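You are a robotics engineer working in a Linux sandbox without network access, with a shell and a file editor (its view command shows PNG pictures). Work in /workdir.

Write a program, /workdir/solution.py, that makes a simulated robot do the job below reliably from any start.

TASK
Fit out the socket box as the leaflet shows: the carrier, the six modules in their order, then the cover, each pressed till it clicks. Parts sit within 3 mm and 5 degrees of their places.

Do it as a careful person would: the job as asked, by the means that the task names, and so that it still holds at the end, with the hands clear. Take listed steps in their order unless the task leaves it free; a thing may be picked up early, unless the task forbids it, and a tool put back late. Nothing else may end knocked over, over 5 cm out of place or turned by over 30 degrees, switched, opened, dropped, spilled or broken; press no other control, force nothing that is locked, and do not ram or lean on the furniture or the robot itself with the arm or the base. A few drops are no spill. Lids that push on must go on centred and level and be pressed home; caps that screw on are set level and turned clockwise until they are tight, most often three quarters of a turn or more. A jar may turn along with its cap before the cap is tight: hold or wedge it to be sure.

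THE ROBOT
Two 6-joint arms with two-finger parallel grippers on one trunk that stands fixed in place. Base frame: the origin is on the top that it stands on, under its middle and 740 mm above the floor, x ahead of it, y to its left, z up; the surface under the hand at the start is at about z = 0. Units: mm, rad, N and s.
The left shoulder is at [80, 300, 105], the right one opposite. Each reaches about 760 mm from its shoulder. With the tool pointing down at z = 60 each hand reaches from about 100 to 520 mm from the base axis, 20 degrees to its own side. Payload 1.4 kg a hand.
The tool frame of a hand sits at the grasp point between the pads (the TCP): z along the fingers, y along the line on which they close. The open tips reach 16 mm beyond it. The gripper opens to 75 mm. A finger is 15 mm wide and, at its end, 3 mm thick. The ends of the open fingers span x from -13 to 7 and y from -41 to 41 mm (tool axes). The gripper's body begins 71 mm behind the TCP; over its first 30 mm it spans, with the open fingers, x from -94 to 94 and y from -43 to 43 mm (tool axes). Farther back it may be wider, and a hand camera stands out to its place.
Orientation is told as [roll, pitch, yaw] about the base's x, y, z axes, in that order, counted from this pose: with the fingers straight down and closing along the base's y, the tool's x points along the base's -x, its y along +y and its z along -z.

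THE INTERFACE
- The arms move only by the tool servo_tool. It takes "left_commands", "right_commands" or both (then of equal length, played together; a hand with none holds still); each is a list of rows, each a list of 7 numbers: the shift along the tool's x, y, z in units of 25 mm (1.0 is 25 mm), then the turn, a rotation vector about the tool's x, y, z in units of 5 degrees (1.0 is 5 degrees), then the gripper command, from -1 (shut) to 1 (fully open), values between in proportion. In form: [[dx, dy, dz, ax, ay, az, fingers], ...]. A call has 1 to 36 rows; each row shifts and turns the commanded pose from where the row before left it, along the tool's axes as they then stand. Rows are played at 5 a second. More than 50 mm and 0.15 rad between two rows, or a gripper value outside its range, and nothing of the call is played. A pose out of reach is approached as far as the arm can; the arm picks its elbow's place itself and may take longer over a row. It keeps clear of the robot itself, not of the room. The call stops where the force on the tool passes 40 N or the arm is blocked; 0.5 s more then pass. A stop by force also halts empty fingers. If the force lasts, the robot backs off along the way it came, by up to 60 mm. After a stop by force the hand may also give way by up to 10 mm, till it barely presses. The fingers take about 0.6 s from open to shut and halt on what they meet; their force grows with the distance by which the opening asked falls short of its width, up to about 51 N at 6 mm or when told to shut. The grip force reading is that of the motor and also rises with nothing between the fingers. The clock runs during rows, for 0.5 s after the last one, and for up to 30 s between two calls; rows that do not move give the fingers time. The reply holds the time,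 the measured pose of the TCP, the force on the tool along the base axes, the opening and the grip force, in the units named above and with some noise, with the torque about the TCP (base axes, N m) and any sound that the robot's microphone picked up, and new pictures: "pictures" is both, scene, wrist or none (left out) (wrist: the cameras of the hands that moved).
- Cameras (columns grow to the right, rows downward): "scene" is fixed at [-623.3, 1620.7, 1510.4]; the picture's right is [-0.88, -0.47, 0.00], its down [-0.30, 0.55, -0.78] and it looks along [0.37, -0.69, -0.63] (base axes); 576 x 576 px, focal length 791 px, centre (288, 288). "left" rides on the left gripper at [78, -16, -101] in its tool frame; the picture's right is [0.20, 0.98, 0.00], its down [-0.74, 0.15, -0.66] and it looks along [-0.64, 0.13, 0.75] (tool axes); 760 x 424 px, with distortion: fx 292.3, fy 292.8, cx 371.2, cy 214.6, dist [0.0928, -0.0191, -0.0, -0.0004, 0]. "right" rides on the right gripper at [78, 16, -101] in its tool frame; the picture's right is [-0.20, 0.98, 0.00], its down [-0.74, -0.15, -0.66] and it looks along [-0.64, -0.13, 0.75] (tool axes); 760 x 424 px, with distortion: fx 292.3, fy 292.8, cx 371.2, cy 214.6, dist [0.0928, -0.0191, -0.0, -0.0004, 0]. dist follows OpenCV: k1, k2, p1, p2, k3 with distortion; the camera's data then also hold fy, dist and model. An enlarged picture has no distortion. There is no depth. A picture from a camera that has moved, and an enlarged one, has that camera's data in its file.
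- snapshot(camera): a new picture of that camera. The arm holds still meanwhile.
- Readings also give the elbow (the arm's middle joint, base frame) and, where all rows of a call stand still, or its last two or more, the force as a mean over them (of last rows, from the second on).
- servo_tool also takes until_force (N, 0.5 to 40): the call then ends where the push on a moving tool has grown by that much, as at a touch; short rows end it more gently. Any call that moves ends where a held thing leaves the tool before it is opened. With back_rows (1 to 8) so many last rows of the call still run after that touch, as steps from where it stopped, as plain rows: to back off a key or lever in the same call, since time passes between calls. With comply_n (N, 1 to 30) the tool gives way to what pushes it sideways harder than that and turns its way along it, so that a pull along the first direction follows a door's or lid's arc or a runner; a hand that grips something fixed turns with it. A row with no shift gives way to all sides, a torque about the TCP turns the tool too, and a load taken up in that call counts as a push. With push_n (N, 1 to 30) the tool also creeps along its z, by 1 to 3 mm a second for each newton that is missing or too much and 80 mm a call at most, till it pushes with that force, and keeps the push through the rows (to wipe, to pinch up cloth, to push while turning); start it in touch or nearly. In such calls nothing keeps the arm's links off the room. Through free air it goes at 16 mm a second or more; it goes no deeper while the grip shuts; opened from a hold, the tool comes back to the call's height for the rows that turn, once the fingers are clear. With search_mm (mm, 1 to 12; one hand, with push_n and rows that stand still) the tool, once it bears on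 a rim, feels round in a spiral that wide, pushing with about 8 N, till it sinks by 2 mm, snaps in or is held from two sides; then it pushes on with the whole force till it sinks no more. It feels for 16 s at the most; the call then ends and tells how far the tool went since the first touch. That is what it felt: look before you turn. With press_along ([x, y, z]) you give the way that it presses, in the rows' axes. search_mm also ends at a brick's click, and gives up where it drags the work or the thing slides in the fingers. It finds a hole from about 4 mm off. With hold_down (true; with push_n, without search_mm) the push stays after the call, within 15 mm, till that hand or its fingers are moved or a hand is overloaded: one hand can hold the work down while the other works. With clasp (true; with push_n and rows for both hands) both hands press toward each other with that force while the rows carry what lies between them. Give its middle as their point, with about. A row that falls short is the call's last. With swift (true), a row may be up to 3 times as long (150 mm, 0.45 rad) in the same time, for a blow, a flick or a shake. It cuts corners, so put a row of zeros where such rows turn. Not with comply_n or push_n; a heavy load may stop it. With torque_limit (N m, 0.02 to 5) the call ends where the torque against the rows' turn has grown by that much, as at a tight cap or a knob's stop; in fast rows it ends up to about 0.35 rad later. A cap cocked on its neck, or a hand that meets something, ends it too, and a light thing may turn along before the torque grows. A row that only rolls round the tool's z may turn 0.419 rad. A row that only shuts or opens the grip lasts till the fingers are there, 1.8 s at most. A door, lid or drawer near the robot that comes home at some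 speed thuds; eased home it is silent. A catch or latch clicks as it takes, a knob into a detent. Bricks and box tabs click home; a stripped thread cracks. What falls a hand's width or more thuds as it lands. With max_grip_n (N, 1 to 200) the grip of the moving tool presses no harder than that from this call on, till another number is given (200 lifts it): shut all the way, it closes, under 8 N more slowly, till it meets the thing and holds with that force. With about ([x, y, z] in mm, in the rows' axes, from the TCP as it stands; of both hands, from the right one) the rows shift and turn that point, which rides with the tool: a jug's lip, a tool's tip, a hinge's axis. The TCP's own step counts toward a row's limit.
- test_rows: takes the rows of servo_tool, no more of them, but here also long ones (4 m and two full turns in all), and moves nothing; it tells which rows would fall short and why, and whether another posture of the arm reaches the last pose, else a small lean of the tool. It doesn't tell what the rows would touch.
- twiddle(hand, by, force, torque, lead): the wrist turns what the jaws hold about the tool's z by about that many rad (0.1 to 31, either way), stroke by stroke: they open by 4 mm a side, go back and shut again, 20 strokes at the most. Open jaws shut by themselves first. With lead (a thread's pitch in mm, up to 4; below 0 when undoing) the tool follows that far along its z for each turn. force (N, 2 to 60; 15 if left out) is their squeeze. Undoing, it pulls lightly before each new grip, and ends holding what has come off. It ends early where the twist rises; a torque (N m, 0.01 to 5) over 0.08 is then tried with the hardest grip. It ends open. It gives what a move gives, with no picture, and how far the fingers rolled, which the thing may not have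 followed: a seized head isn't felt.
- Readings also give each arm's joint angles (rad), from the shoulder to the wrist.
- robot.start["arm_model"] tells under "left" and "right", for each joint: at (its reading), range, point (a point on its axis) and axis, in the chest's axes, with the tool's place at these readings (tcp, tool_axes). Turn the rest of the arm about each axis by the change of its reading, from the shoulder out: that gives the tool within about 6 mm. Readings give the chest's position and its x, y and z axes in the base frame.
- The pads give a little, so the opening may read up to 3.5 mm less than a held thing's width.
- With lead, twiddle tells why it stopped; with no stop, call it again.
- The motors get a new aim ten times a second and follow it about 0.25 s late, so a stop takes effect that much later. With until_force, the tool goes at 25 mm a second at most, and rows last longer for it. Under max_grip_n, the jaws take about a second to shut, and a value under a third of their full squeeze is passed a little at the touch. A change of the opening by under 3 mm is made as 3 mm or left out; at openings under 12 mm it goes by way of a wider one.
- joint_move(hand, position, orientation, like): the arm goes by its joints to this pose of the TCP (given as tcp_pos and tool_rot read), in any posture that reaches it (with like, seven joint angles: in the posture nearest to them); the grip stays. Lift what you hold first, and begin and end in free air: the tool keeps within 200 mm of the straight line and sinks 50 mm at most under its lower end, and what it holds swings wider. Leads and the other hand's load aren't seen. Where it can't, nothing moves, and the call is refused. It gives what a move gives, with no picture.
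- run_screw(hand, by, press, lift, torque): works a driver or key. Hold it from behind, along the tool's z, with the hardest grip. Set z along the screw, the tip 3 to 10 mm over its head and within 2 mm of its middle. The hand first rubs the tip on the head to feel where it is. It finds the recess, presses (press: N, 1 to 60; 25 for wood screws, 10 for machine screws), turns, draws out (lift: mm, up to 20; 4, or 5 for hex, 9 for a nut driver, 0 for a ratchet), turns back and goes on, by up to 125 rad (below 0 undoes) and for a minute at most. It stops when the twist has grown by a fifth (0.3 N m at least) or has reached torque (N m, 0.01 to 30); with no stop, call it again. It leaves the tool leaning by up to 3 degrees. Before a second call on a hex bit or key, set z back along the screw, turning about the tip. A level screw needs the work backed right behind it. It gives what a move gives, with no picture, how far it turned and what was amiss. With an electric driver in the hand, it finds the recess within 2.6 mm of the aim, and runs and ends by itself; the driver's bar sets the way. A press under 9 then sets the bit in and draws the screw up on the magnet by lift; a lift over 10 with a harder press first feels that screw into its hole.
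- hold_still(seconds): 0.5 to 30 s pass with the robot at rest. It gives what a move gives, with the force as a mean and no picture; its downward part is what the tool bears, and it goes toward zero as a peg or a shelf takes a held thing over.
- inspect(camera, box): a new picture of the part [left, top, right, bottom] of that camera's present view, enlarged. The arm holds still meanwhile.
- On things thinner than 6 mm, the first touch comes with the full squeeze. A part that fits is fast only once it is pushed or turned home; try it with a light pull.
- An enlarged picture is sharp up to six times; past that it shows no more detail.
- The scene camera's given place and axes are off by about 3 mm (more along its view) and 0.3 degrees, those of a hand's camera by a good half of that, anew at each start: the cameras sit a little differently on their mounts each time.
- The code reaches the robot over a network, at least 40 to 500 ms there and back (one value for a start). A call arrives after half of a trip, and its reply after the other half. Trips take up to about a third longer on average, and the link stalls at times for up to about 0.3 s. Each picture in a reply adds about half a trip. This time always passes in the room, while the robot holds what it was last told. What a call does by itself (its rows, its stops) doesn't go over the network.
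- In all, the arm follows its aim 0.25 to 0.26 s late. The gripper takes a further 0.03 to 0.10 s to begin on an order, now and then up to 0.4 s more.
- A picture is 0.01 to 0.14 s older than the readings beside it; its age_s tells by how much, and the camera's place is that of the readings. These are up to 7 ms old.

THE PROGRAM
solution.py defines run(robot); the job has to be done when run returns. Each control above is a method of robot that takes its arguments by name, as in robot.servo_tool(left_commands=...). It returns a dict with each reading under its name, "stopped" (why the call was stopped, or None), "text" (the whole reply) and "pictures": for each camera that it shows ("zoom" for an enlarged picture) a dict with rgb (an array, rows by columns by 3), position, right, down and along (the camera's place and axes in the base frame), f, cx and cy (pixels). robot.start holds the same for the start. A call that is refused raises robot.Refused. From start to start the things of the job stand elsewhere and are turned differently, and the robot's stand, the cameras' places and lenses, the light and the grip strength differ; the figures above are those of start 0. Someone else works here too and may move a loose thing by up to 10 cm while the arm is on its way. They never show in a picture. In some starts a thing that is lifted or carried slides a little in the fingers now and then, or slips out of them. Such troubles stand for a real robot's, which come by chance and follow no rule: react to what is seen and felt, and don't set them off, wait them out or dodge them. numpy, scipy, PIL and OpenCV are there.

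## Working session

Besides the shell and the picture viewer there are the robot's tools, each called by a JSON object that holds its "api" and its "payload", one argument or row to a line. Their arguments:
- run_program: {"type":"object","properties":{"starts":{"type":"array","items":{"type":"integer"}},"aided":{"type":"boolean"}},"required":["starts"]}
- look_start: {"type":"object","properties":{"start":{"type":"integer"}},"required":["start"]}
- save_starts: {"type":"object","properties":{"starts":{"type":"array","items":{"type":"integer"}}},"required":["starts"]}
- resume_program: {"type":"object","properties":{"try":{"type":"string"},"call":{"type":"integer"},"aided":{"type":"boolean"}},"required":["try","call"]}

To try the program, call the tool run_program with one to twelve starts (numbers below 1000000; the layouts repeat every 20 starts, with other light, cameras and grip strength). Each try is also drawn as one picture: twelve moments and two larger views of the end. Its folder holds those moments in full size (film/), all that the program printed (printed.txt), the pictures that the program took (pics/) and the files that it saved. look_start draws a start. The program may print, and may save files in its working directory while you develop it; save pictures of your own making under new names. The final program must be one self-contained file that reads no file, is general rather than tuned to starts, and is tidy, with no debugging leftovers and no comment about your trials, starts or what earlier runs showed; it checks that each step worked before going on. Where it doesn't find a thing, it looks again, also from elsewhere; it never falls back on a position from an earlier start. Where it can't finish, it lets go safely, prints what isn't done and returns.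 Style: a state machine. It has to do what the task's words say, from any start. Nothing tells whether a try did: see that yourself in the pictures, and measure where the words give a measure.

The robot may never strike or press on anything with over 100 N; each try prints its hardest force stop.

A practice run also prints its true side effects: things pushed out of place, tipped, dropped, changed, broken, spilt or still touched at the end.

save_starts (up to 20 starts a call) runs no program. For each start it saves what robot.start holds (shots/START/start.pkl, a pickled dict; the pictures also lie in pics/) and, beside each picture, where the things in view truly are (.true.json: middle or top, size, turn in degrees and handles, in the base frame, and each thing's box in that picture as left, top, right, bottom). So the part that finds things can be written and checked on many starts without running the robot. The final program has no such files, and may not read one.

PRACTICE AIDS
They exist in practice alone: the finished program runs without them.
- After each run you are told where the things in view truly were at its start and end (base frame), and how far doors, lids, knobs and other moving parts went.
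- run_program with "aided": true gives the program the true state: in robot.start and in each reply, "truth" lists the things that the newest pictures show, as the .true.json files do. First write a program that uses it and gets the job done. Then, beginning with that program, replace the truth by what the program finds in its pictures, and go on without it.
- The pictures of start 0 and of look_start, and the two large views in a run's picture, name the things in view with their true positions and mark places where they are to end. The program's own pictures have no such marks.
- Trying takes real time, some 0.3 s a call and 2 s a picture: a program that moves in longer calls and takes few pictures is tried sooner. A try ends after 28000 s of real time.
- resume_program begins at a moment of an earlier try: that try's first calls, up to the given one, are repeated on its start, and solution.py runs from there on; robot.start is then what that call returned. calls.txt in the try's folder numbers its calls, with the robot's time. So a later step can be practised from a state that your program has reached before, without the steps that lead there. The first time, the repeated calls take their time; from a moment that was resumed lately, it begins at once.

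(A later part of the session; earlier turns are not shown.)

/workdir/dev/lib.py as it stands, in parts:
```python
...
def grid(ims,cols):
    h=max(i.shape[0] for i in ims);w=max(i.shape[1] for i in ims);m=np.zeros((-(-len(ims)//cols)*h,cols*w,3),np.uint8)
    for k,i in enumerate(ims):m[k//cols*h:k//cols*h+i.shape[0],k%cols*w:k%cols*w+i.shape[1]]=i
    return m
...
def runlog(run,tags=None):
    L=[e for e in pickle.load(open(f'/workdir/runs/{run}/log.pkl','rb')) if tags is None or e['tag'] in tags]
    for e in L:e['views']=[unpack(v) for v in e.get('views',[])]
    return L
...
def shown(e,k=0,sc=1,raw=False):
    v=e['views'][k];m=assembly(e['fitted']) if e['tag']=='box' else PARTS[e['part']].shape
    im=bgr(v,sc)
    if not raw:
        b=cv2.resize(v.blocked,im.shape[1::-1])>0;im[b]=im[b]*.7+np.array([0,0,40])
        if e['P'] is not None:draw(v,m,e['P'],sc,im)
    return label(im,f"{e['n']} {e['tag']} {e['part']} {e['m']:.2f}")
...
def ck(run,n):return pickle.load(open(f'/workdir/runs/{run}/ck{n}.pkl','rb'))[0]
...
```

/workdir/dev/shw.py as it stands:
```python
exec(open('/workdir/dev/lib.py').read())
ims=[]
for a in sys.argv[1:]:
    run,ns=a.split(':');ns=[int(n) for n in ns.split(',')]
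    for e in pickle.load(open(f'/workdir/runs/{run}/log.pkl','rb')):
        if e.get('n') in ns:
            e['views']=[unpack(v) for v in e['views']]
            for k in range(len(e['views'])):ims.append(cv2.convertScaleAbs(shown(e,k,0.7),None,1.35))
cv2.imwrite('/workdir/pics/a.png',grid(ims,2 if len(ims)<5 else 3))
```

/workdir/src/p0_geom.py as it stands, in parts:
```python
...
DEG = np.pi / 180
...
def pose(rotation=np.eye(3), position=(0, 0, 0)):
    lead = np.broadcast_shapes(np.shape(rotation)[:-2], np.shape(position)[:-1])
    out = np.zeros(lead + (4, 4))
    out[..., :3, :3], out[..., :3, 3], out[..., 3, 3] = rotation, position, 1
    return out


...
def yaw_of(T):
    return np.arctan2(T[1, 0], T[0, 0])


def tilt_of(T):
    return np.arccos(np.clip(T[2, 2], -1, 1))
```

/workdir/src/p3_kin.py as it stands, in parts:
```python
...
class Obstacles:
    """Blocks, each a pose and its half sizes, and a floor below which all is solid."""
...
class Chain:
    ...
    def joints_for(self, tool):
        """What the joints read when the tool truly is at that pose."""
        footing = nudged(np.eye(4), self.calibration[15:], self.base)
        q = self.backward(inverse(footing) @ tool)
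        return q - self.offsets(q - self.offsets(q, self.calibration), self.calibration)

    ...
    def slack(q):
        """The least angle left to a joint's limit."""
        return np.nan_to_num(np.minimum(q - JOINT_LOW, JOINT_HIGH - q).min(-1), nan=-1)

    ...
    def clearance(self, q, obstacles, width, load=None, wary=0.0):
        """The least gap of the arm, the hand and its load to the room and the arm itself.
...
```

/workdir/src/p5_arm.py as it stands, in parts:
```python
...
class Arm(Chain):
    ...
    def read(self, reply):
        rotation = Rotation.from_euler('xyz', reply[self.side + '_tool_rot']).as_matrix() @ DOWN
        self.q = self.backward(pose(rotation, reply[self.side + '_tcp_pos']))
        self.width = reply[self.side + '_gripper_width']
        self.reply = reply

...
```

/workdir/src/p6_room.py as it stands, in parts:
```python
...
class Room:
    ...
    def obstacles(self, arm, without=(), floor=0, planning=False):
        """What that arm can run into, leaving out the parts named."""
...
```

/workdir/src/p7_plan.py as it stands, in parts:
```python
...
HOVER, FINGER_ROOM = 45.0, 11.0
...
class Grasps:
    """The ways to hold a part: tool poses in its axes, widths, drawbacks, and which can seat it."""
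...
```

```bash
cd /workdir && cat src/p5*.py; cat dev/lib.py dev/hooks.py dev/x3.py dev/ed.py dev/ctx.sh
```

```text
# ---------------------------------------------------------------- driving an arm

class Interrupted(Exception):
    """A step did not go as planned; the message says how."""


class Arm(Chain):
    """Moves one arm by its joints, making up for their friction, and takes its pictures."""

    FRICTION = np.array([0.006, 0.014, 0.016, 0.013, 0.012, 0.010])
    STIFFNESS = np.array([80.0, 80, 80, 40, 10, 10])

    def __init__(self, robot, side):
        super().__init__(side)
        self.robot = robot
        self.read(robot.start)
        self.home = self.aim = self.q
        self.in_step = False
        self.lens = View.of(robot.start['pictures'][side])
        self.given_mount = inverse(self.forward(self.q)) @ self.lens.camera
        self.lens.block([carry(self.forward(self.q), hull) for hull in (*finger_hulls(0), body_hull())], 3)
        self.tint = self.lens.wood
        self.opening = FULL_OPEN
        self.lag = np.array([self.FRICTION, -self.FRICTION]) + (0, 0, -0.003, 0, 0, 0)
        self.held = self.held_width = self.grasp = None
        self.clicked = False

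    def call(self, control, **arguments):
        """Calls a control of the robot, and listens for the click of a part."""
        reply = getattr(self.robot, control)(**arguments)
        self.clicked = self.clicked or any(sound in reply['text'] for sound in ('snap', 'click'))
        return reply

    def read(self, reply):
        rotation = Rotation.from_euler('xyz', reply[self.side + '_tool_rot']).as_matrix() @ DOWN
        self.q = self.backward(pose(rotation, reply[self.side + '_tcp_pos']))
        self.width = reply[self.side + '_gripper_width']
        self.reply = reply

    @property
    def tool(self):
        return self.tool_at(self.q)

    @property
    def mount(self):
        return nudged(np.eye(4), self.calibration[9:15]) @ self.given_mount

    @property
    def load(self):
        """Balls round what the hand holds, in tool axes."""
        if self.held is None:
            return None
        balls = self.held.balls()
        return np.c_[carry(inverse(self.grasp), balls[:, :3]), balls[:, 3]]

    def outlook(self, heading, reach, height, lean):
        """Joint angles for a hand that leans outward; the heading counts toward the other arm."""
        return self.joints_for(flat_pose(*self.base, -self.sign * heading) @ pose(turns(1, -lean) @ DOWN, (reach, 0, height)))

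    @property
    def parked(self):
        return self.outlook(-65 * DEG, 190, 190, 14 * DEG)

    # ------------------------------------------------------------ motion

    def get_in_step(self):
        """Tells the arm afresh where to be, so that the commanded pose is known. Needs free air."""
        aim = np.clip(self.q + self.lag.mean(0), JOINT_LOW + 0.02, JOINT_HIGH - 0.02)
        goal = self.forward(aim)
        try:
            self.read(self.call('joint_move', hand=self.side, position=goal[:3, 3].tolist(),
                                orientation=Rotation.from_matrix(goal[:3, :3] @ DOWN).as_euler('xyz').tolist()))
        except self.robot.Refused:
            return
        self.aim, self.in_step = aim, not self.reply['stopped']

    def strides(self, path):
        """How long the steps of a path are, with turns counted like the shifts that a row allows."""
        steps = step_between(self.forward(path[:-1]), self.forward(path[1:]))
        return np.maximum.reduce([length(steps[:, :3]), length(steps[:, 3:]) * 330, np.abs(np.diff(path, axis=0)).max(1) * 250])

    def play(self, aims, **options):
        """Commands these joint angles, one a row."""
        aims = np.vstack([self.aim, np.clip(aims, JOINT_LOW - 0.02, JOINT_HIGH + 0.02)])
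        pieces = [1 if stride < 48 else int(stride / 25) + 1 for stride in self.strides(aims)]
        aims = np.vstack([np.linspace(a, b, n + 1)[1:] for a, b, n in zip(aims, aims[1:], pieces)])
        for first in range(0, len(aims), 36):
            poses = self.forward(np.vstack([self.aim, aims[first:first + 36]]))
            rows = step_between(poses[:-1], poses[1:]) / np.repeat([25, 5 * DEG], 3)
            rows = np.c_[rows, np.full(len(rows), 2 * self.opening / FULL_OPEN - 1)]
            try:
                self.read(self.call('servo_tool', **{self.side + '_commands': rows.tolist()}, **options))
            except self.robot.Refused as refusal:
                self.aim, self.in_step = self.q, False
                raise Interrupted(str(refusal))
            self.aim = aims[first:first + 36][-1]
            if self.reply['stopped']:
                self.aim, self.in_step = self.q, False
                raise Interrupted(self.reply['stopped'])

    def lead(self, way):
        """How far the command must lie ahead of the joints to move them that way."""
        return self.lag.mean(0) + np.clip(way / (0.6 * self.FRICTION), -1, 1) * (self.lag[0] - self.lag[1]) / 2

    def follow(self, corners, stride):
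        """Goes through these joint angles, easing in and out."""
        corners = [self.q, *corners]
        path = np.vstack([self.q] + [self.between(a, b, 6)[1:] for a, b in zip(corners, corners[1:])])
        run = np.r_[0, np.cumsum(self.strides(path) + 1e-9)]
        count = int(run[-1] / stride) + 4
        speeds = np.minimum(np.minimum(np.arange(1, count + 1), np.arange(count, 0, -1)) / 3, 1)
        path = np.array([np.interp(np.cumsum(speeds) / speeds.sum() * run[-1], run, joint) for joint in path.T]).T
        aims = path + self.lead(np.diff(np.vstack([self.q, path]), axis=0) / speeds[:, None] * min(speeds.sum(), 6))
        self.play(np.vstack([aims, aims[-1]]))

    def go(self, corners):
        """Goes through these joint angles in free air, and learns from where the joints come to rest."""
        way = corners[-1] - [self.q, *corners][-2]
        self.follow(corners, 34)
        if np.abs(self.q - corners[-1]).max() > 0.04:
            self.play([self.aim] * 2)
        if np.abs(self.q - corners[-1]).max() > 0.08:
            self.aim, self.in_step = self.q, False
            raise Interrupted('the arm fell short')
        for joint in np.nonzero(np.abs(way) > 3 * self.FRICTION)[0]:
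            side = int(way[joint] < 0)
            self.lag[side, joint] += 0.25 * (self.aim[joint] - self.q[joint] - self.lag[side, joint])

    def line(self, goal, stride=10.0):
        """Moves the tool straight to a pose, or as far toward it as it reaches."""
        start = self.tool
        way = step_between(start, goal)
        count = int(length(way[:3]) / 8 + length(way[3:]) / 0.1) + 1
        corners = self.joints_for(np.array([nudged(start, way * k / count) for k in range(1, count + 1)]))
        corners = corners[np.cumprod(self.slack(corners) > min(self.slack(self.q), 0) - 0.015) > 0]
        if len(corners):
            self.follow(corners, stride)

    def settle(self, goal, point, reach, tolerance):
        """Edges the joints on till a point of the tool, and what lies within reach of it, is where it should be."""
        weights = np.array([1, 1, 0.5, 0.5 * reach, 0.5 * reach, reach])
        for _ in range(12):
            tool = self.tool
            miss = weights * np.r_[carry(goal, point) - carry(tool, point), turn_of(goal[:3, :3] @ tool[:3, :3].T)]
            if length(miss) < tolerance:
                return True
            jacobian = weights[:, None] * self.jacobian(self.q, point)
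            way = np.linalg.solve(jacobian.T @ jacobian + 15 ** 2 * np.eye(6), jacobian.T @ miss)
            way[np.abs(way) * length(jacobian.T) < 0.3 * tolerance] = 0
            taut = self.q + self.lag.mean(0) + 0.55 * np.sign(way) * self.FRICTION
            start = np.where(way > 0, np.maximum(self.aim, taut), np.where(way < 0, np.minimum(self.aim, taut), self.aim))
            aim = start + np.sign(way) * np.clip(0.8 * np.abs(way), 0.0015, 0.02)
            aim = np.clip(aim, self.q + self.lag[1] - 0.025, self.q + self.lag[0] + 0.025)
            self.play([start, aim])
        return False

    def push(self, force, point, rest):
        """Bears down with about that force at a point of the tool, from these joint angles."""
        torques = self.jacobian(rest, point)[2] * -force / 1000
        aim = rest + self.lead(torques / self.STIFFNESS / 3) + torques / self.STIFFNESS
        self.play(np.linspace(self.aim, aim, 4)[1:])

    def relax(self):
        """Takes the strain off the joints."""
        self.play(np.linspace(self.aim, self.q + self.lag.mean(0), 4)[1:])

    def set_fingers(self, opening):
        if opening != self.opening:
            self.opening = float(np.clip(opening, 0, FULL_OPEN))
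            self.play([self.aim] * 2)

    # ------------------------------------------------------------ pictures

    def view_of(self, picture):
        view = View.of(picture)
        self.q = self.backward(view.camera @ inverse(self.given_mount))
        view.arm, view.joints, view.camera = self, self.q, self.tool @ self.mount
        view.block([carry(self.tool, body_hull())], 2)
        view.behind_fingers = view.blocked.copy()
        view.block([carry(self.tool, hull) for hull in finger_hulls(self.width)], 2.5)
        view.balance(self.tint)
        return view

    def look(self):
        """A picture of all that the hand's camera sees."""
        return self.view_of(self.call('snapshot', camera=self.side)['pictures'][self.side])

    def look_at(self, points):
        """An enlarged picture that takes in these points as far as it can."""
        box = frame_round(self.lens.project(carry(inverse(self.tool @ self.mount), points)), self.lens.size)
        return self.view_of(self.call('inspect', camera=self.side, box=box)['pictures']['zoom'])


def frame_round(pixels, size):
    """A box of the picture's own proportions, inside it, round the pixels that it shows."""
    low, high = np.clip(pixels.min(0), 0, size), np.clip(pixels.max(0), 0, size)
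    half = size / 2 * np.clip(((high - low) / size).max(), 1 / 6, 1)
    middle = np.clip((low + high) / 2, half, size - half)
    return [int(v) for v in np.r_[middle - half, middle + half].round()]


import os,glob,json,pickle,time,sys
os.environ['OMP_NUM_THREADS']=os.environ['OPENBLAS_NUM_THREADS']='1'
for _f in sorted(glob.glob('/workdir/src/p*.py')): exec(compile(open(_f).read(),_f,'exec'))
cv2.setNumThreads(1)
np.set_printoptions(precision=2,suppress=True,linewidth=190)
LAY=[0,1,2,6,7,9,11,12,13,19]
def truth(s):
    T={}
    for c in('scene','left','right'):
        for t in json.load(open(f'/workdir/shots/{s%20}/pics/000_{c}.true.json'))['things']:
            n=t['name'];T[n.split()[-1] if n in('socket box','socket strip leaflet') else n.split()[1]+'board' if 'board' in n else n.split()[0]]=t
    return T
def szooms(s): return dict(zip(['box','carrier','cover','board','leaflet'],sorted(glob.glob(f'/workdir/runs/008_start{s}/pics/*zoom.png'))))
def loadpic(f):
    p=json.load(open(f[:-4]+'.json'));p['rgb']=cv2.imread(f)[:,:,::-1].copy();return p
def loadpng(f): return View.of(loadpic(f))
def bgr(v,sc=1): return cv2.resize(np.clip(v.image[:,:,::-1],0,255).astype(np.uint8),None,fx=sc,fy=sc,interpolation=cv2.INTER_CUBIC if sc>=1 else cv2.INTER_AREA)
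def draw(v,m,T,sc=1,im=None,col=(0,255,0)):
    if im is None: im=bgr(v,sc)
    X=inverse(v.camera)@T
    ok=~m.hides(m.points,inverse(X)[:3,3])
    for p,d in zip(m.points[ok],m.tangents[ok]):
        P=carry(X,np.array([p-d*.7,p+d*.7]))
        if P[0,2]<20:continue
        a,b=(v.project(P)+.5)*sc-.5
        if abs(a).max()<5000: cv2.line(im,tuple((a*16).astype(int)),tuple((b*16).astype(int)),col,1,cv2.LINE_AA,4)
    return im
def label(im,t,y=14): cv2.putText(im,t,(3,y),0,0.45,(0,0,0),3);cv2.putText(im,t,(3,y),0,0.45,(0,255,255),1);return im
def grid(ims,cols):
    h=max(i.shape[0] for i in ims);w=max(i.shape[1] for i in ims);m=np.zeros((-(-len(ims)//cols)*h,cols*w,3),np.uint8)
    for k,i in enumerate(ims):m[k//cols*h:k//cols*h+i.shape[0],k%cols*w:k%cols*w+i.shape[1]]=i
    return m
def loadlog(run):
    L=[e for e in pickle.load(open(f'/workdir/runs/{run}/log.pkl','rb')) if 'pic' in e]
    for e in L:e['pic']['rgb']=cv2.imdecode(e['pic']['rgb'],1)
    return L
def bundle(make,D,obs,reaches,prior=(30,30,30,.2,.2,.2),quiet=False):
    """obs: [view,pose]; fits the dims in D"""
    D=dict(D);free=list(D);n=len(free)
    for reach in reaches:
        m=make(**D);dP=[]
        cnt=None
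        ends=lambda m:np.array(m.lines)
        E0=ends(m);sp=None
        # per-point line index and fraction
        li=[];fr=[];k=0
        for j,(a,b) in enumerate(m.lines):
            c=1
            t=(m.points[k]-a)@(b-a)/((b-a)@(b-a));c=int(round(.5/t))
            li+=[j]*c;fr+=[(i+.5)/c for i in range(c)];k+=c
        li=np.array(li);fr=np.array(fr)[:,None]
        for k in free:
            dE=(ends(make(**{**D,k:D[k]+.001}))-E0)/.001;dP.append(dE[li,0]*(1-fr)+dE[li,1]*fr)
        dP=np.array(dP);A=np.eye(n)*.3;b=np.zeros(n);sc=[]
        for o in obs:
            f=Fit(o[0],m,o[1],prior,[reach,reach],False);o[1]=f.pose;sc.append(f.edges)
            r,Jp=f.misses();Jd=(dP[:,f.index]*Jp[:,:3]).sum(2).T
            s=max(reach/o[0].grain(f.pose[:3,3]),.9);w=np.sqrt(f.strength/(1+(r/(.7*s))**2))/s
            Jp=np.vstack([Jp*w[:,None],np.diag(1/np.array(prior))]);Jd=np.vstack([Jd*w[:,None],np.zeros((6,n))]);r=np.r_[r*w,np.zeros(6)]
            Q,_=np.linalg.qr(Jp);Jd-=Q@(Q.T@Jd);r=r-Q@(Q.T@r);A+=Jd.T@Jd;b+=Jd.T@r
        for k,x in zip(free,-np.linalg.solve(A,b)):D[k]+=x
    sd=np.sqrt(np.diag(np.linalg.inv(A)))
    print(' '.join(f'{k}={D[k]:.2f}({e:.2f})' for k,e in zip(free,sd)),'scores',np.percentile(sc,[0,10,50,90]))
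    return D
def read_pose(r,side): return pose(Rotation.from_euler('xyz',r[side+'_tool_rot']).as_matrix()@DOWN,r[side+'_tcp_pos'])
def mount(side,s=0):
    st=pickle.load(open(f'/workdir/shots/{s%20}/start.pkl','rb'));return inverse(read_pose(st,side))@View.of(st['pictures'][side]).camera
MOUNT={s:mount(s) for s in('left','right')}
def handview(p,side,w):
    v=View.of(p);T=v.camera@inverse(MOUNT[side]);v.block([carry(T,h) for h in finger_hulls(w)+[body_hull()]],2.5);v.side=side;v.q=Chain(side).backward(T);return v
def sweepviews(run,n=16):
    fs=sorted(glob.glob(f'/workdir/runs/{run}/pics/*left.png')+glob.glob(f'/workdir/runs/{run}/pics/*right.png'))
    return [handview(loadpic(f),'left' if 'left' in f else 'right',0) for f in fs if '/000_' not in f][:n]
def unpack(d):
    v=View.__new__(View);v.screens=[];v.__dict__.update(d);v.image=cv2.imdecode(d['image'],1).astype(np.float32)
    for k in('blocked','behind_fingers'):
        if d.get(k) is not None:setattr(v,k,cv2.imdecode(d[k],0))
    return v
def runlog(run,tags=None):
    L=[e for e in pickle.load(open(f'/workdir/runs/{run}/log.pkl','rb')) if tags is None or e['tag'] in tags]
    for e in L:e['views']=[unpack(v) for v in e.get('views',[])]
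    return L
PARTS={p.name:p for p in parts_in_order()}
K6=np.array([1,1,1,57.3,57.3,57.3])
def assembly(fitted):
    r=Room([None,None])
    for p,f in zip(r.parts,fitted):p.fitted=f
    return r.assembly()
def shown(e,k=0,sc=1,raw=False):
    v=e['views'][k];m=assembly(e['fitted']) if e['tag']=='box' else PARTS[e['part']].shape
    im=bgr(v,sc)
    if not raw:
        b=cv2.resize(v.blocked,im.shape[1::-1])>0;im[b]=im[b]*.7+np.array([0,0,40])
        if e['P'] is not None:draw(v,m,e['P'],sc,im)
    return label(im,f"{e['n']} {e['tag']} {e['part']} {e['m']:.2f}")
sys.modules['sol']=sys.modules['__main__']
def ck(run,n):return pickle.load(open(f'/workdir/runs/{run}/ck{n}.pkl','rb'))[0]
def alllog(runs,tags,f=lambda e:True):
    out=[]
    for r in runs:
        for d in sorted(glob.glob(f'/workdir/runs/{r}*')):
            if not os.path.exists(d+'/log.pkl'):continue
            for e in pickle.load(open(d+'/log.pkl','rb')):
                if e['tag'] in tags and f(e):e['run']=d.split('/')[-1];e['packed']=e.pop('views',[]);out.append(e)
    return out
def opened(e):e=dict(e);e['views']=[unpack(v) for v in e['packed']];return e
import pickle as _pk,time as _tm,re as _re,copy as _cp
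np.set_printoptions(precision=1,suppress=True,linewidth=190)
cv2.setNumThreads(1)
K6=np.array([1,1,1,57.3,57.3,57.3]);LOG=[];_T0=_tm.process_time();TR={};NC=[0];PL=[]
def say(*a):print(f'[{NC[0]} {_tm.process_time()-_T0:.0f}]',*a,file=_LF,flush=True)
_LF=open('log.txt','w')
def tname(n):return n.split()[-1] if n in('socket box','socket strip leaflet') else n.split()[1]+'board' if 'board' in n else n.split()[0]
def ttruth(r):return {tname(t['name']):t for t in r.get('truth') or []}
def keep(**k):LOG.append(k)
class Spy:
    def __init__(s,r):s.r=r;s.start=r.start;s.Refused=r.Refused;TR.update(ttruth(r.start))
    def __getattr__(s,n):
        if n[0]=='_':raise AttributeError(n)
        def call(**k):
            try:o=getattr(s.r,n)(**k)
            except s.Refused as e:say('REFUSED',n,e);raise
            NC[0]+=1;TR.update(ttruth(o))
            extra=[l for l in o['text'].split('\n') if not _re.match(r'(stops so far|time|left_|right_|chest|(left|right) joints allow)',l)]
            if n in('servo_tool','joint_move') and (extra or o['stopped']):say('TEXT',o['stopped'],' | '.join(extra)[:300])
            return o
        return call
def packview(v):
    d=dict(v.__dict__);d['screens']=[];d['arm']=v.arm and v.arm.side;d['image']=cv2.imencode('.jpg',np.clip(v.image,0,255).round().astype(np.uint8),[1,97,cv2.IMWRITE_JPEG_SAMPLING_FACTOR,cv2.IMWRITE_JPEG_SAMPLING_FACTOR_444])[1]
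    for k in('blocked','behind_fingers'):
        if d.get(k) is not None:d[k]=cv2.imencode('.png',d[k])[1]
    return d
def vs(part,P):
    t=TR.get(part.name.split()[0])
    return f"{carry(P,part.shape.centre)-t['centre']} tilt {tilt_of(P)/DEG:.0f}/{t['tilt']} yaw {(yaw_of(P)/DEG-t['yaw']+90)%180-90:.0f}" if t and P is not None else ''
def report(job):
    room=job.room
    for n,P,c in[('box',room.box,np.array([0,0,29.])),('leaflet',room.leaflet,np.array([0,0,133.]))]+[('moduleboard' if s.half[0]<120 else 'coverboard',P,s.centre) for P,s in room.boards]:
        t=TR.get(n)
        if t:say(n,carry(P,c)-t['centre'],f'yaw {(yaw_of(P)/DEG-t["yaw"]+180)%360-180:.1f}')
    say('missing',[p.name for p in room.parts if p.pose is None])
    for a in job.arms:say(a.side,a.calibration[:6]/DEG,a.calibration[9:15]*K6,a.calibration[15:]*K6)
def _note(job,tag,*w):
    arm=job.arm;room=job.room
    off=lambda:step_between(room.box@job.part.seat,arm.tool@inverse(arm.grasp))*K6
    if tag in('study','watch','hold','box'):
        part,m,P,views,guess=w[:5]
        keep(tag=tag,n=NC[0],part=part.name,m=m,P=P,guess=guess,views=[packview(v) for v in views],tool=arm and arm.tool,fitted=[p.fitted for p in room.parts],box=room.box,truth=dict(TR),width=arm and arm.width)
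        if P is None:return say(tag,part.name,'no view')
        d=step_between(guess,P,part.shape.centre if tag!='box' else part.seat[:3,3]+26*EZ)*K6
        say(tag,part.name.split()[0],f'{m:.2f}',*[f'{x:.2f}' for x in w[5:]],d if tag!='study' else '',vs(part,P) if tag in('study','watch') else f'inhand {carry(inverse(arm.tool)@P,part.shape.centre)} {(inverse(arm.tool)@P)[1,:3]*57.3}' if tag=='hold' else '')
    elif tag=='sight':
        if not w[0]:say('BADSIGHT',w[1].view.arm.side,f'{w[1].edges:.2f} {w[1].seen:.2f}');keep(tag='box',n=NC[0],part='carrier',m=w[1].edges,P=w[1].pose,guess=room.box,views=[packview(w[1].view)],fitted=[0]*8,truth=dict(TR))
    elif tag=='survey':keep(tag=tag,views=[packview(v) for v in w[0]],truth=dict(TR),parts=[p.pose for p in room.parts],box=room.box,leaflet=room.leaflet,cal=[a.calibration for a in job.arms]);report(job)
    elif tag=='choice':g=job.plan.grasps.poses[job.choice];say('CHOICE',job.part.name,arm.side,f'cost {w[0]:.1f} lean {np.arccos(-g[2,2])/DEG:.0f} tool tilt {np.arccos(-(job.part.pose@g)[2,2])/DEG:.0f} seat',job.plan.seating[job.arms.index(arm),job.choice])
    elif tag in('over','lowered','pushed'):say(tag,*w,off() if arm.held else '','F',arm.reply[arm.side+'_wrist_force'],'w',arm.width)
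    elif tag=='verify':say(tag,w[0]*K6,*w[1:])
    else:say(tag,*w)
Job.note=_note
def dump():_pk.dump(LOG,open('log.pkl','wb'))
def checkpoint(job,name):
    r=job.robot;job.robot=None
    for a in job.arms:a.robot=None;a.reply={k:v for k,v in a.reply.items() if k!='pictures'};a.lens.image=None
    _pk.dump((job,name,NC[0],TR,r.start['pictures']['scene']),open(f'ck{NC[0]}.pkl','wb'));job.robot=r
    for a in job.arms:a.robot=r
def restore(robot,path):
    job,name,NC[0],tr,scene=_pk.load(open(path,'rb'));TR.update(tr);job.robot=robot
    robot.start=dict(robot.start,pictures={'scene':scene})
    for a in job.arms:a.robot=robot
    return job,getattr(job,name)
def tr(job,part=None):
    job.robot.snapshot(camera=job.arm.side);t=TR[(part or job.part).name.split()[0]];b=TR['box']
    d=turns(2,-b['yaw']*DEG)@(np.array(t['centre'])-b['centre']);say('  TRUE',d[:2],t['foot_top_z'],'tilt',t['tilt'],'yaw',(t['yaw']-b['yaw']+90)%180-90,'box',b['centre'],b['yaw'])
def judge(job):
    for cam in('scene',):job.robot.snapshot(camera=cam)
    if 'box' not in TR:return
    b=TR['box'];out=[]
    for p in job.room.parts:
        t=TR[p.name.split()[0]];d=turns(2,-b['yaw']*DEG)@(np.array(t['centre'])-b['centre'])-p.seat[:3,3]
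        dz=t['foot_top_z'][0]-(52 if p.name=='carrier' else 58 if p.frame else 42);yaw=(t['yaw']-b['yaw']+90)%180-90
        if length(d[:2])>2.2 or abs(dz)>1.1 or abs(yaw)>2 or t['tilt']>2:out.append(f'{p.name} {d[:2]} {dz} yaw {yaw} tilt {t["tilt"]}')
    print('JUDGE',out or 'ok',''.join(str(int(p.fitted)) for p in job.room.parts),'states',CNT)
CNT={}
def loop(job,state,stop,n=80,fails=4):
    try:
        for k in range(n):
            say('==',state.__name__,job.part.name if job.part and state.__name__ in('verify','press') else '')
            if state.__name__ in('survey','search','set_down','approach','tap','pick'):CNT[state.__name__]=CNT.get(state.__name__,0)+1
            if job.surveyed:checkpoint(job,state.__name__)
            try:state=state()
            except Interrupted as e:
                say('INTERRUPTED',e);print(NC[0],state.__name__,str(e)[:90]);fails-=1;state=job.recover if fails>0 else None
            if state is None or stop(job,state):break
    finally:dump()
import sys as _sy,types as _ty
_m=_sy.modules['sol']=_ty.ModuleType('sol')
for _k,_v in list(globals().items()):
    if isinstance(_v,type) and _v.__module__=='<run_path>':_v.__module__='sol';setattr(_m,_k,_v)
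def run(robot):
    job=Job(Spy(robot));loop(job,job.survey,lambda job,state:False,200,10);job.finish();judge(job)
def sub(f,a,b):
    import glob
    f=glob.glob(f'/workdir/src/{f}*')[0] if '/' not in f else f
    s=open(f).read();assert s.count(a)==1,(f,s.count(a),a);open(f,'w').write(s.replace(a,b))
def span(f,a,z,b):
    import glob
    f=glob.glob(f'/workdir/src/{f}*')[0] if '/' not in f else f
    s=open(f).read();assert s.count(a)==1,(f,s.count(a),a);i=s.index(a);j=s.index(z,i+1) if z else len(s);open(f,'w').write(s[:i]+b+s[j:])
#!/bin/bash
# ctx.sh RUN lo hi
awk -v lo=$2 -v hi=$3 '{n=substr($1,2)+0} n>=lo && n<=hi' /workdir/runs/$1/log.txt | sed 's/  */ /g; s/^\[\([0-9]*\) [0-9]*\]/\1/; s/\[ /[/g' | cut -c1-${4:-170}
```

```bash
cd /workdir && dev/ctx.sh 021_start18 0 240 | grep -v -E "^[0-9]+ (over|pushed|box |hold)" | head -70; ls runs/021_start18 runs/021_start18/film
```

```text
0 == survey 
43 BADSIGHT left 0.66 0.20
47 BADSIGHT left 0.50 0.83
87 study cover 0.75 [1.6 0.5 0. ] tilt 0/0 yaw -0
91 study carrier 0.77 [-0.6 -0.1 0.4] tilt 1/0 yaw 0
97 study yellow 0.71 [0.9 0.7 -0.5] tilt 85/85 yaw 1
101 study green 0.69 [0.4 0.5 0.1] tilt 85/85 yaw 10
105 study blue 0.71 [0.2 0.6 -0.5] tilt 85/85 yaw 16
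109 study red 0.69 [1. -0.5 -0.9] tilt 18/16 yaw 0
113 study white 0.63 [0.8 -0.9 -0.7] tilt 20/21 yaw 0
117 study black 0.72 [0.9 -0.2 -1. ] tilt 80/80 yaw -0
117 leaflet [2.2 0.4 0. ] yaw -0.4
117 coverboard [1.9 1.4 -0.5] yaw 179.9
117 moduleboard [0.5 0.4 -0.5] yaw -179.6
117 missing []
117 left [0.3 -0. 0.1 1.7 -2.1 3.4] [0.5 -1.7 -1.4 -0. -0.1 0. ] [9.1 2.8 -3.1 0.2 -0.5 0. ]
117 right [0.2 0.1 0. 1.1 -0.7 0.7] [-0.8 0.1 -0.9 0. -0. -0. ] [6.2 -1.1 -3.7 -0.2 -0.8 0. ]
117 == choose 
117 CHOICE carrier left cost 0.6 lean 0 tool tilt 1 seat 0.3139324466753113
117 == pick 
123 watch carrier 0.70 [1.5 -0.4 0.2 0.5 -1.1 0.1] [0.6 0.9 0.6] tilt 1/0 yaw 0
126 watch carrier 0.70 [-0.2 -0. -1.9 0.4 0.7 0. ] [0.5 0.8 -1.3] tilt 1/0 yaw 0
129 down [0. 0.4 0.9]
130 grip 51.2 51.8
132 == carry 
132 == approach 
137 == steer 
154 == lower 
155 lowered False [-0.1 0.4 0.8 0.2 -0.1 -0.1] F [1.6, -2.3, 2.8] w 51.2
155 == press carrier
159 TEXT None heard: snap
160 lowered True [-0.2 0.1 -1.9 -0.1 -0.1 -0.1] F [-0.3, 1.9, 0.5] w 51.2
162 == verify carrier
163 == choose 
163 CHOICE white socket right cost 6.5 lean 40 tool tilt 20 seat inf
163 == pick 
168 watch white 0.64 [2.4 0.3 -0.2 0.4 0.4 0.5] [0.6 1.5 -0.8] tilt 20/21 yaw 1
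171 watch white 0.61 [0.3 -0. -0.2 -0.2 -0.2 0.3] [0.5 1.8 -1. ] tilt 20/21 yaw 1
175 down [0.2 0.9 -1.1]
176 grip 44.0 44.46
178 == carry 
178 carry inf 5.897785656421357
178 == set_down 
186 watch white 0.64 [-0.6 -1.3 -1. -0.8 -0.4 -0.1] [0.6 0.3 1.3] tilt 0/0 yaw -0
186 == choose 
186 CHOICE white socket left cost 0.6 lean 10 tool tilt 10 seat 0.3231157915496078
186 == pick 
191 watch white 0.62 [-0.8 1.2 -0.3 0.4 0.7 -0.2] [-0.3 -0.8 1. ] tilt 1/0 yaw -0
194 watch white 0.57 [1.3 -0.2 -0.4 0. -0.5 0.1] [-0.5 0.5 0.5] tilt 0/0 yaw -0
198 down [0.2 -0.1 0.5]
199 grip 44.0 44.5
201 == carry 
201 == approach 
204 == steer 
220 == lower 
221 lowered False [0.2 -0.4 0.7 -0. 0.1 0.1] F [1.4, -1.8, 5.3] w 44.0
221 == press white socket
224 TEXT None heard: snap
225 lowered True [0.2 0.1 -0.3 -0. 0.1 0. ] F [-3.0, 4.2, -1.3] w 44.0
227 == verify white socket
228 == choose 
228 INTERRUPTED the black rocker is out of reach
228 == recover 
228 == choose 
228 INTERRUPTED the black rocker is out of reach
228 == recover 
228 == choose 
228 INTERRUPTED the black rocker is out of reach
228 == recover 
228 == choose 
runs/021_start18:
calls.txt
ck117.pkl
ck132.pkl
ck137.pkl
ck154.pkl
ck155.pkl
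ck162.pkl
ck163.pkl
ck178.pkl
ck186.pkl
ck201.pkl
ck204.pkl
ck220.pkl
ck221.pkl
ck227.pkl
ck228.pkl
film
film.png
log.pkl
log.txt
pics
printed.txt
solution.py

runs/021_start18/film:
00_0s.png
01_25s.png
02_42s.png
03_65s.png
04_100s.png
05_138s.png
06_172s.png
07_219s.png
08_280s.png
09_352s.png
10_416s.png
11_483s.png
```

```bash
cd /workdir && cat > dev/t1.py <<'E'
exec(open('/workdir/dev/lib.py').read())
L=runlog('021_start18',['study'])
ims=[shown(e,k) for e in L if e['part'].startswith('black') for k in range(len(e['views']))][:4]
cv2.imwrite('pics/a.png',grid(ims,2))
job=ck('021_start18',228);room=job.room;part=room.parts[2];print(part.name,part.pose)
for P,s in room.boards:print(P[:3,3],yaw_of(P)/DEG,s.half)
for p in room.loose:print(p.name,p.middle,tilt_of(p.pose)/DEG)
g=Grasps(part);arm=job.arms[1];tools=part.pose@g.poses;q=arm.joints_for(tools);sl=arm.slack(q)
ob=room.obstacles(arm,(part,),planning=True)
for i in np.nonzero((sl>0)&(tools[:,2,2]<-.45))[0]:
    w=min(g.widths[i]+FINGER_ROOM,75)
    gs=[arm.clearance(q[i:i+1],Obstacles([b],-1000),w)[0] for b in ob.blocks]
    print(i,f'tilt {np.arccos(-tools[i,2,2])/DEG:.0f} slack {sl[i]:.2f}',q[i],'self',arm.clearance(q[i:i+1],Obstacles([],-1000),w),'floor',arm.clearance(q[i:i+1],Obstacles([],0),w),np.argmin(gs),min(gs))
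for k,b in enumerate(ob.blocks):print(k,b[0][:3,3],b[1])
E
python3 dev/t1.py
```

```text
black rocker [[   0.28   -0.76    0.59  155.04]
 [  -0.      0.62    0.79 -306.88]
 [  -0.96   -0.22    0.17   12.61]
 [   0.      0.      0.      1.  ]]
[283.88 328.45   0.  ] 95.90531055808856 [125.  110.    4.5]
[ 280.46 -219.62    0.  ] 90.37805164567214 [110.  100.    4.5]
black rocker [ 166.86 -291.18   15.99] 80.23238908564691
yellow charger [ 249.89 -273.3    19.47] 85.05123406140075
green pilot light [ 299.41 -179.5    20.06] 85.12842665933012
blue dimmer [ 228.24 -160.41   19.5 ] 85.30930192863167
red socket [ 340.96 -100.47   25.1 ] 17.61462450788265
cover [334.57 333.47  19.03] 0.36162201887966
5 tilt 42 slack 0.27 [-0.57 -1.23  1.22  1.26  0.68 -1.44] self [-33.05] floor [-33.05] 0 -33.0459948098653
6 tilt 32 slack 0.29 [ 0.09 -1.24  1.2   1.08  0.24 -0.8 ] self [-30.93] floor [-30.93] 0 -30.92694886545884
7 tilt 24 slack 0.33 [ 0.41 -1.03  1.15  1.02 -0.01 -0.53] self [-23.7] floor [-23.7] 0 -23.696596574522857
8 tilt 16 slack 0.39 [ 0.55 -0.78  1.09  1.   -0.13 -0.38] self [-23.22] floor [-23.22] 0 -23.220449493145765
9 tilt 13 slack 0.46 [ 0.62 -0.54  1.02  1.01 -0.19 -0.28] self [-27.92] floor [-27.92] 0 -27.915609752621876
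10 tilt 16 slack 0.49 [ 0.66 -0.31  0.94  1.05 -0.23 -0.2 ] self [-23.67] floor [-23.67] 0 -23.667583245981156
11 tilt 24 slack 0.44 [ 0.67 -0.09  0.86  1.1  -0.25 -0.14] self [-15.11] floor [-15.11] 0 -15.109638839100299
12 tilt 32 slack 0.37 [ 0.68  0.11  0.77  1.16 -0.27 -0.09] self [-4.23] floor [-4.23] 12 -13.471267700195312
13 tilt 42 slack 0.30 [ 0.67  0.3   0.69  1.24 -0.28 -0.04] self [6.07] floor [-1.48] 12 -22.759799003601074
14 tilt 51 slack 0.22 [ 0.67  0.5   0.59  1.32 -0.29  0.01] self [17.19] floor [-22.13] 16 -20.28021788597107
15 tilt 61 slack 0.13 [ 0.65  0.67  0.51  1.4  -0.29  0.05] self [23.25] floor [-40.42] 12 -27.149032592773438
62 tilt 16 slack 0.24 [-0.46 -1.2   1.21  1.3   0.13  1.79] self [-45.16] floor [-45.16] 0 -45.15927637702374
63 tilt 24 slack 0.21 [-1.14 -1.06  1.25  1.32  0.41  1.08] self [-43.04] floor [-43.04] 0 -43.04275785068799
64 tilt 32 slack 0.20 [-1.47 -0.75  1.29  1.27  0.51  0.65] self [-42.7] floor [-42.7] 0 -42.698156543398106
65 tilt 42 slack 0.19 [-1.61 -0.4   1.3   1.15  0.55  0.41] self [-33.11] floor [-33.11] 0 -33.107419452792044
66 tilt 51 slack 0.28 [-1.76  0.08  1.2   1.02  0.51  0.18] self [-33.94] floor [-33.94] 0 -33.940695271267785
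67 tilt 61 slack 0.35 [-1.76  0.38  1.14  1.    0.54  0.08] self [-31.99] floor [-44.28] 0 -31.989608175055793
0 [  5.   0. 300.] [ 62.  62. 300.]
1 [ 60. 300.   5.] [ 40. 104.  10.]
2 [  60. -300.    5.] [ 40. 104.  10.]
3 [247.85  34.94  12.11] [140.    60.    10.75]
4 [247.86  34.94  30.36] [105.  30.  29.]
5 [364.83  32.01  39.31] [13. 12. 12.]
6 [247.87  34.92  60.36] [98.5 25.9  7. ]
7 [317.85  33.17  61.71] [22.23 22.25 18.88]
8 [525.54 103.48 121.9 ] [220. 163.  27.]
9 [569.2  102.38  80.  ] [212.  65.  80.]
10 [ 249.89 -273.3    19.47] [10.98 22.25 18.88]
11 [ 299.41 -179.5    20.06] [10.98 22.25 19.65]
12 [ 228.24 -160.41   19.5 ] [10.98 22.25 22.  ]
13 [ 340.96 -100.47   25.1 ] [22.23 22.25 18.88]
14 [334.57 333.47  19.03] [105.   30.    9.5]
15 [283.88 328.45   4.5 ] [125.  110.    4.5]
16 [ 280.46 -219.62    4.5 ] [110.  100.    4.5]
17 [ 50.42 278.41 177.08] [ 72.69  94.87 232.08]
18 [ 85.09 356.55 395.25] [107.35 173.01  96.08]
19 [145.47 462.45 270.63] [115.24 148.47 149.08]
```

View /workdir/pics/a.png

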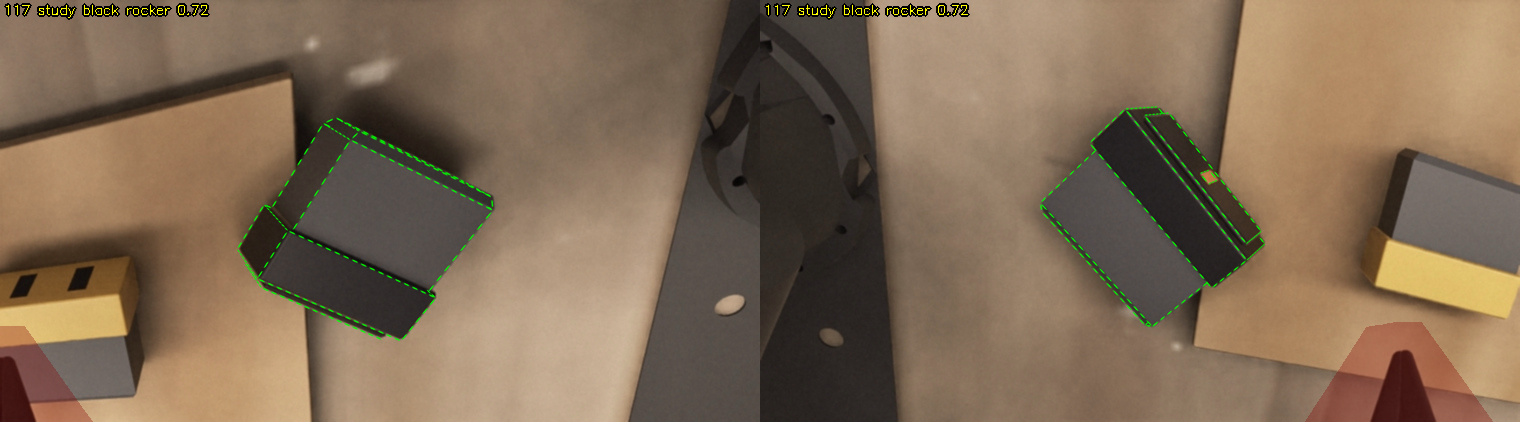

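View /workdir/runs/021_start18/film/11_483s.png

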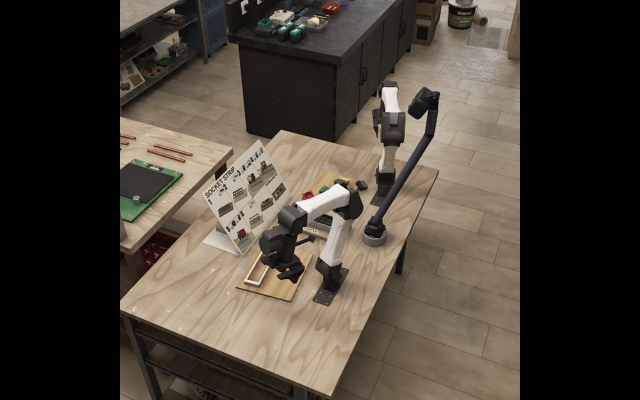

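```bash
cd /workdir && dev/ctx.sh 021_start11 100 300 150 | grep -v -E "^[0-9]+ (pushed|study)" | head -120
```

```text
120 box [0.4 0.6 0. ] yaw 0.1
120 leaflet [1.1 4.1 0. ] yaw 1.1
120 coverboard [-0.1 1.9 -0.5] yaw -179.9
120 moduleboard [2. -1.2 -0.5] yaw -179.2
120 missing []
120 left [-0.1 -0.2 0.3 2.4 0.5 2.1] [-2.1 0.2 0.3 -0.2 -0. 0. ] [12.5 -0.8 -4.4 0.3 -0.6 -0. ]
120 right [-0.6 -0.1 0.3 -0.2 2.4 -0.5] [0.9 0.6 -2.1 -0.1 -0. -0. ] [2.5 -4.7 -2.3 -0.3 -0.7 -0. ]
120 == choose 
120 CHOICE carrier left cost 5.6 lean 10 tool tilt 11 seat 0.717715403786655
120 == pick 
123 watch carrier 0.77 [1.2 1.2 0.3 1.9 0.1 -0. ] [-2.2 1.6 2.2] tilt 2/0 yaw 0
126 watch carrier 0.76 [-0.1 0.5 1. -1.5 -0.9 0.2] [-2.7 1.5 3.3] tilt 1/0 yaw 1
128 down [-0.6 -0.4 -0. ]
129 grip 50.8 51.8
131 hold carrier 0.76 0.55 [-0.9 -0.4 0. 1.1 -0.2 0.4] inhand [47.9 -0.3 26.7] [-0.5 -57.3 1. ]
131 == carry 
131 == approach 
133 box carrier 0.70 [1.1 1.2 0.6 0. -0. 0.1] 
135 box carrier 0.26 [-0. -1.3 -2.6 -0.1 0.1 0.3] 
135 INTERRUPTED the box is not where it was
135 == recover 
135 == choose 
135 == search 
173 box carrier 0.72 [0.8 0. -0.2 0. -0.1 -0.2] 
177 box carrier 0.78 [-0.2 -1.2 0.1 -0.1 0. 0.3] 
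177 == choose 
177 == carry 
177 == approach 
181 box carrier 0.70 [1.2 2. 0.7 0.1 0. 0. ] 
183 box carrier 0.23 [0.2 -1.2 -1.2 -0. 0.1 0.6] 
183 INTERRUPTED the box is not where it was
183 == recover 
183 == choose 
183 == search 
221 box carrier 0.78 [-0.1 -0.4 0.1 0.1 -0. -0. ] 
225 box carrier 0.77 [0.4 -1.2 -0.2 -0.2 -0.1 0.2] 
225 == choose 
225 == carry 
225 == approach 
229 box carrier 0.71 [1. 2. 1. 0.1 0.1 0. ] 
231 box carrier 0.31 [0.3 -1.4 -4.1 -0.1 -0. 0.1] 
231 INTERRUPTED the box is not where it was
231 == recover 
231 == choose 
231 == search 
269 box carrier 0.72 [0.6 0.3 -0. 0. -0.1 0. ] 
273 box carrier 0.77 [-0.1 -0.8 -0.4 -0.2 -0. 0.1] 
273 == choose 
273 == carry 
273 == approach 
277 box carrier 0.71 [1.1 1.7 0.9 0.2 0.1 0.1] 
279 box carrier 0.68 [0.1 -1. 1.2 0. -0.1 -0.2] 
280 hold carrier 0.72 0.62 [-1. -0.3 -4.3 -0.4 4. -0.2] inhand [46.2 -0. 30.7] [-0.4 -57.3 0.6]
280 == steer 
282 box carrier 0.76 [-0. -1. 0.7 -0.1 0.1 0.3] 
283 hold carrier 0.78 0.75 [-0. -0.4 -0.6 1.1 0.3 -0.4] inhand [46. 0.3 31.3] [0. -57.3 1.7]
283 over [0.4 1.4 3.8] [-0.1 0. 30.6 0. -0.1 -0.8] F [-7.9, 1.8, -2.8] w 50.8
288 box carrier 0.75 [-0.2 -0.2 -0.2 0.1 0. -0.1] 
289 hold carrier 0.78 0.75 [-0. -0.4 -0.7 1.1 0.4 -0.4] inhand [46. 0.4 31.4] [0. -57.3 1.7]
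289 over [0.1 0.7 17.6] [0.1 -0.7 25.8 -0.3 -0.1 -0. ] F [-0.4, -1.3, -2.7] w 50.8
300 box carrier 0.72 [-0. 0.9 0.3 -0.2 -0. 0.1] 
```

```bash
cd /workdir && python3 dev/shw.py 021_start11:133,135,183,231,279,282
```

```text
(no output)
```

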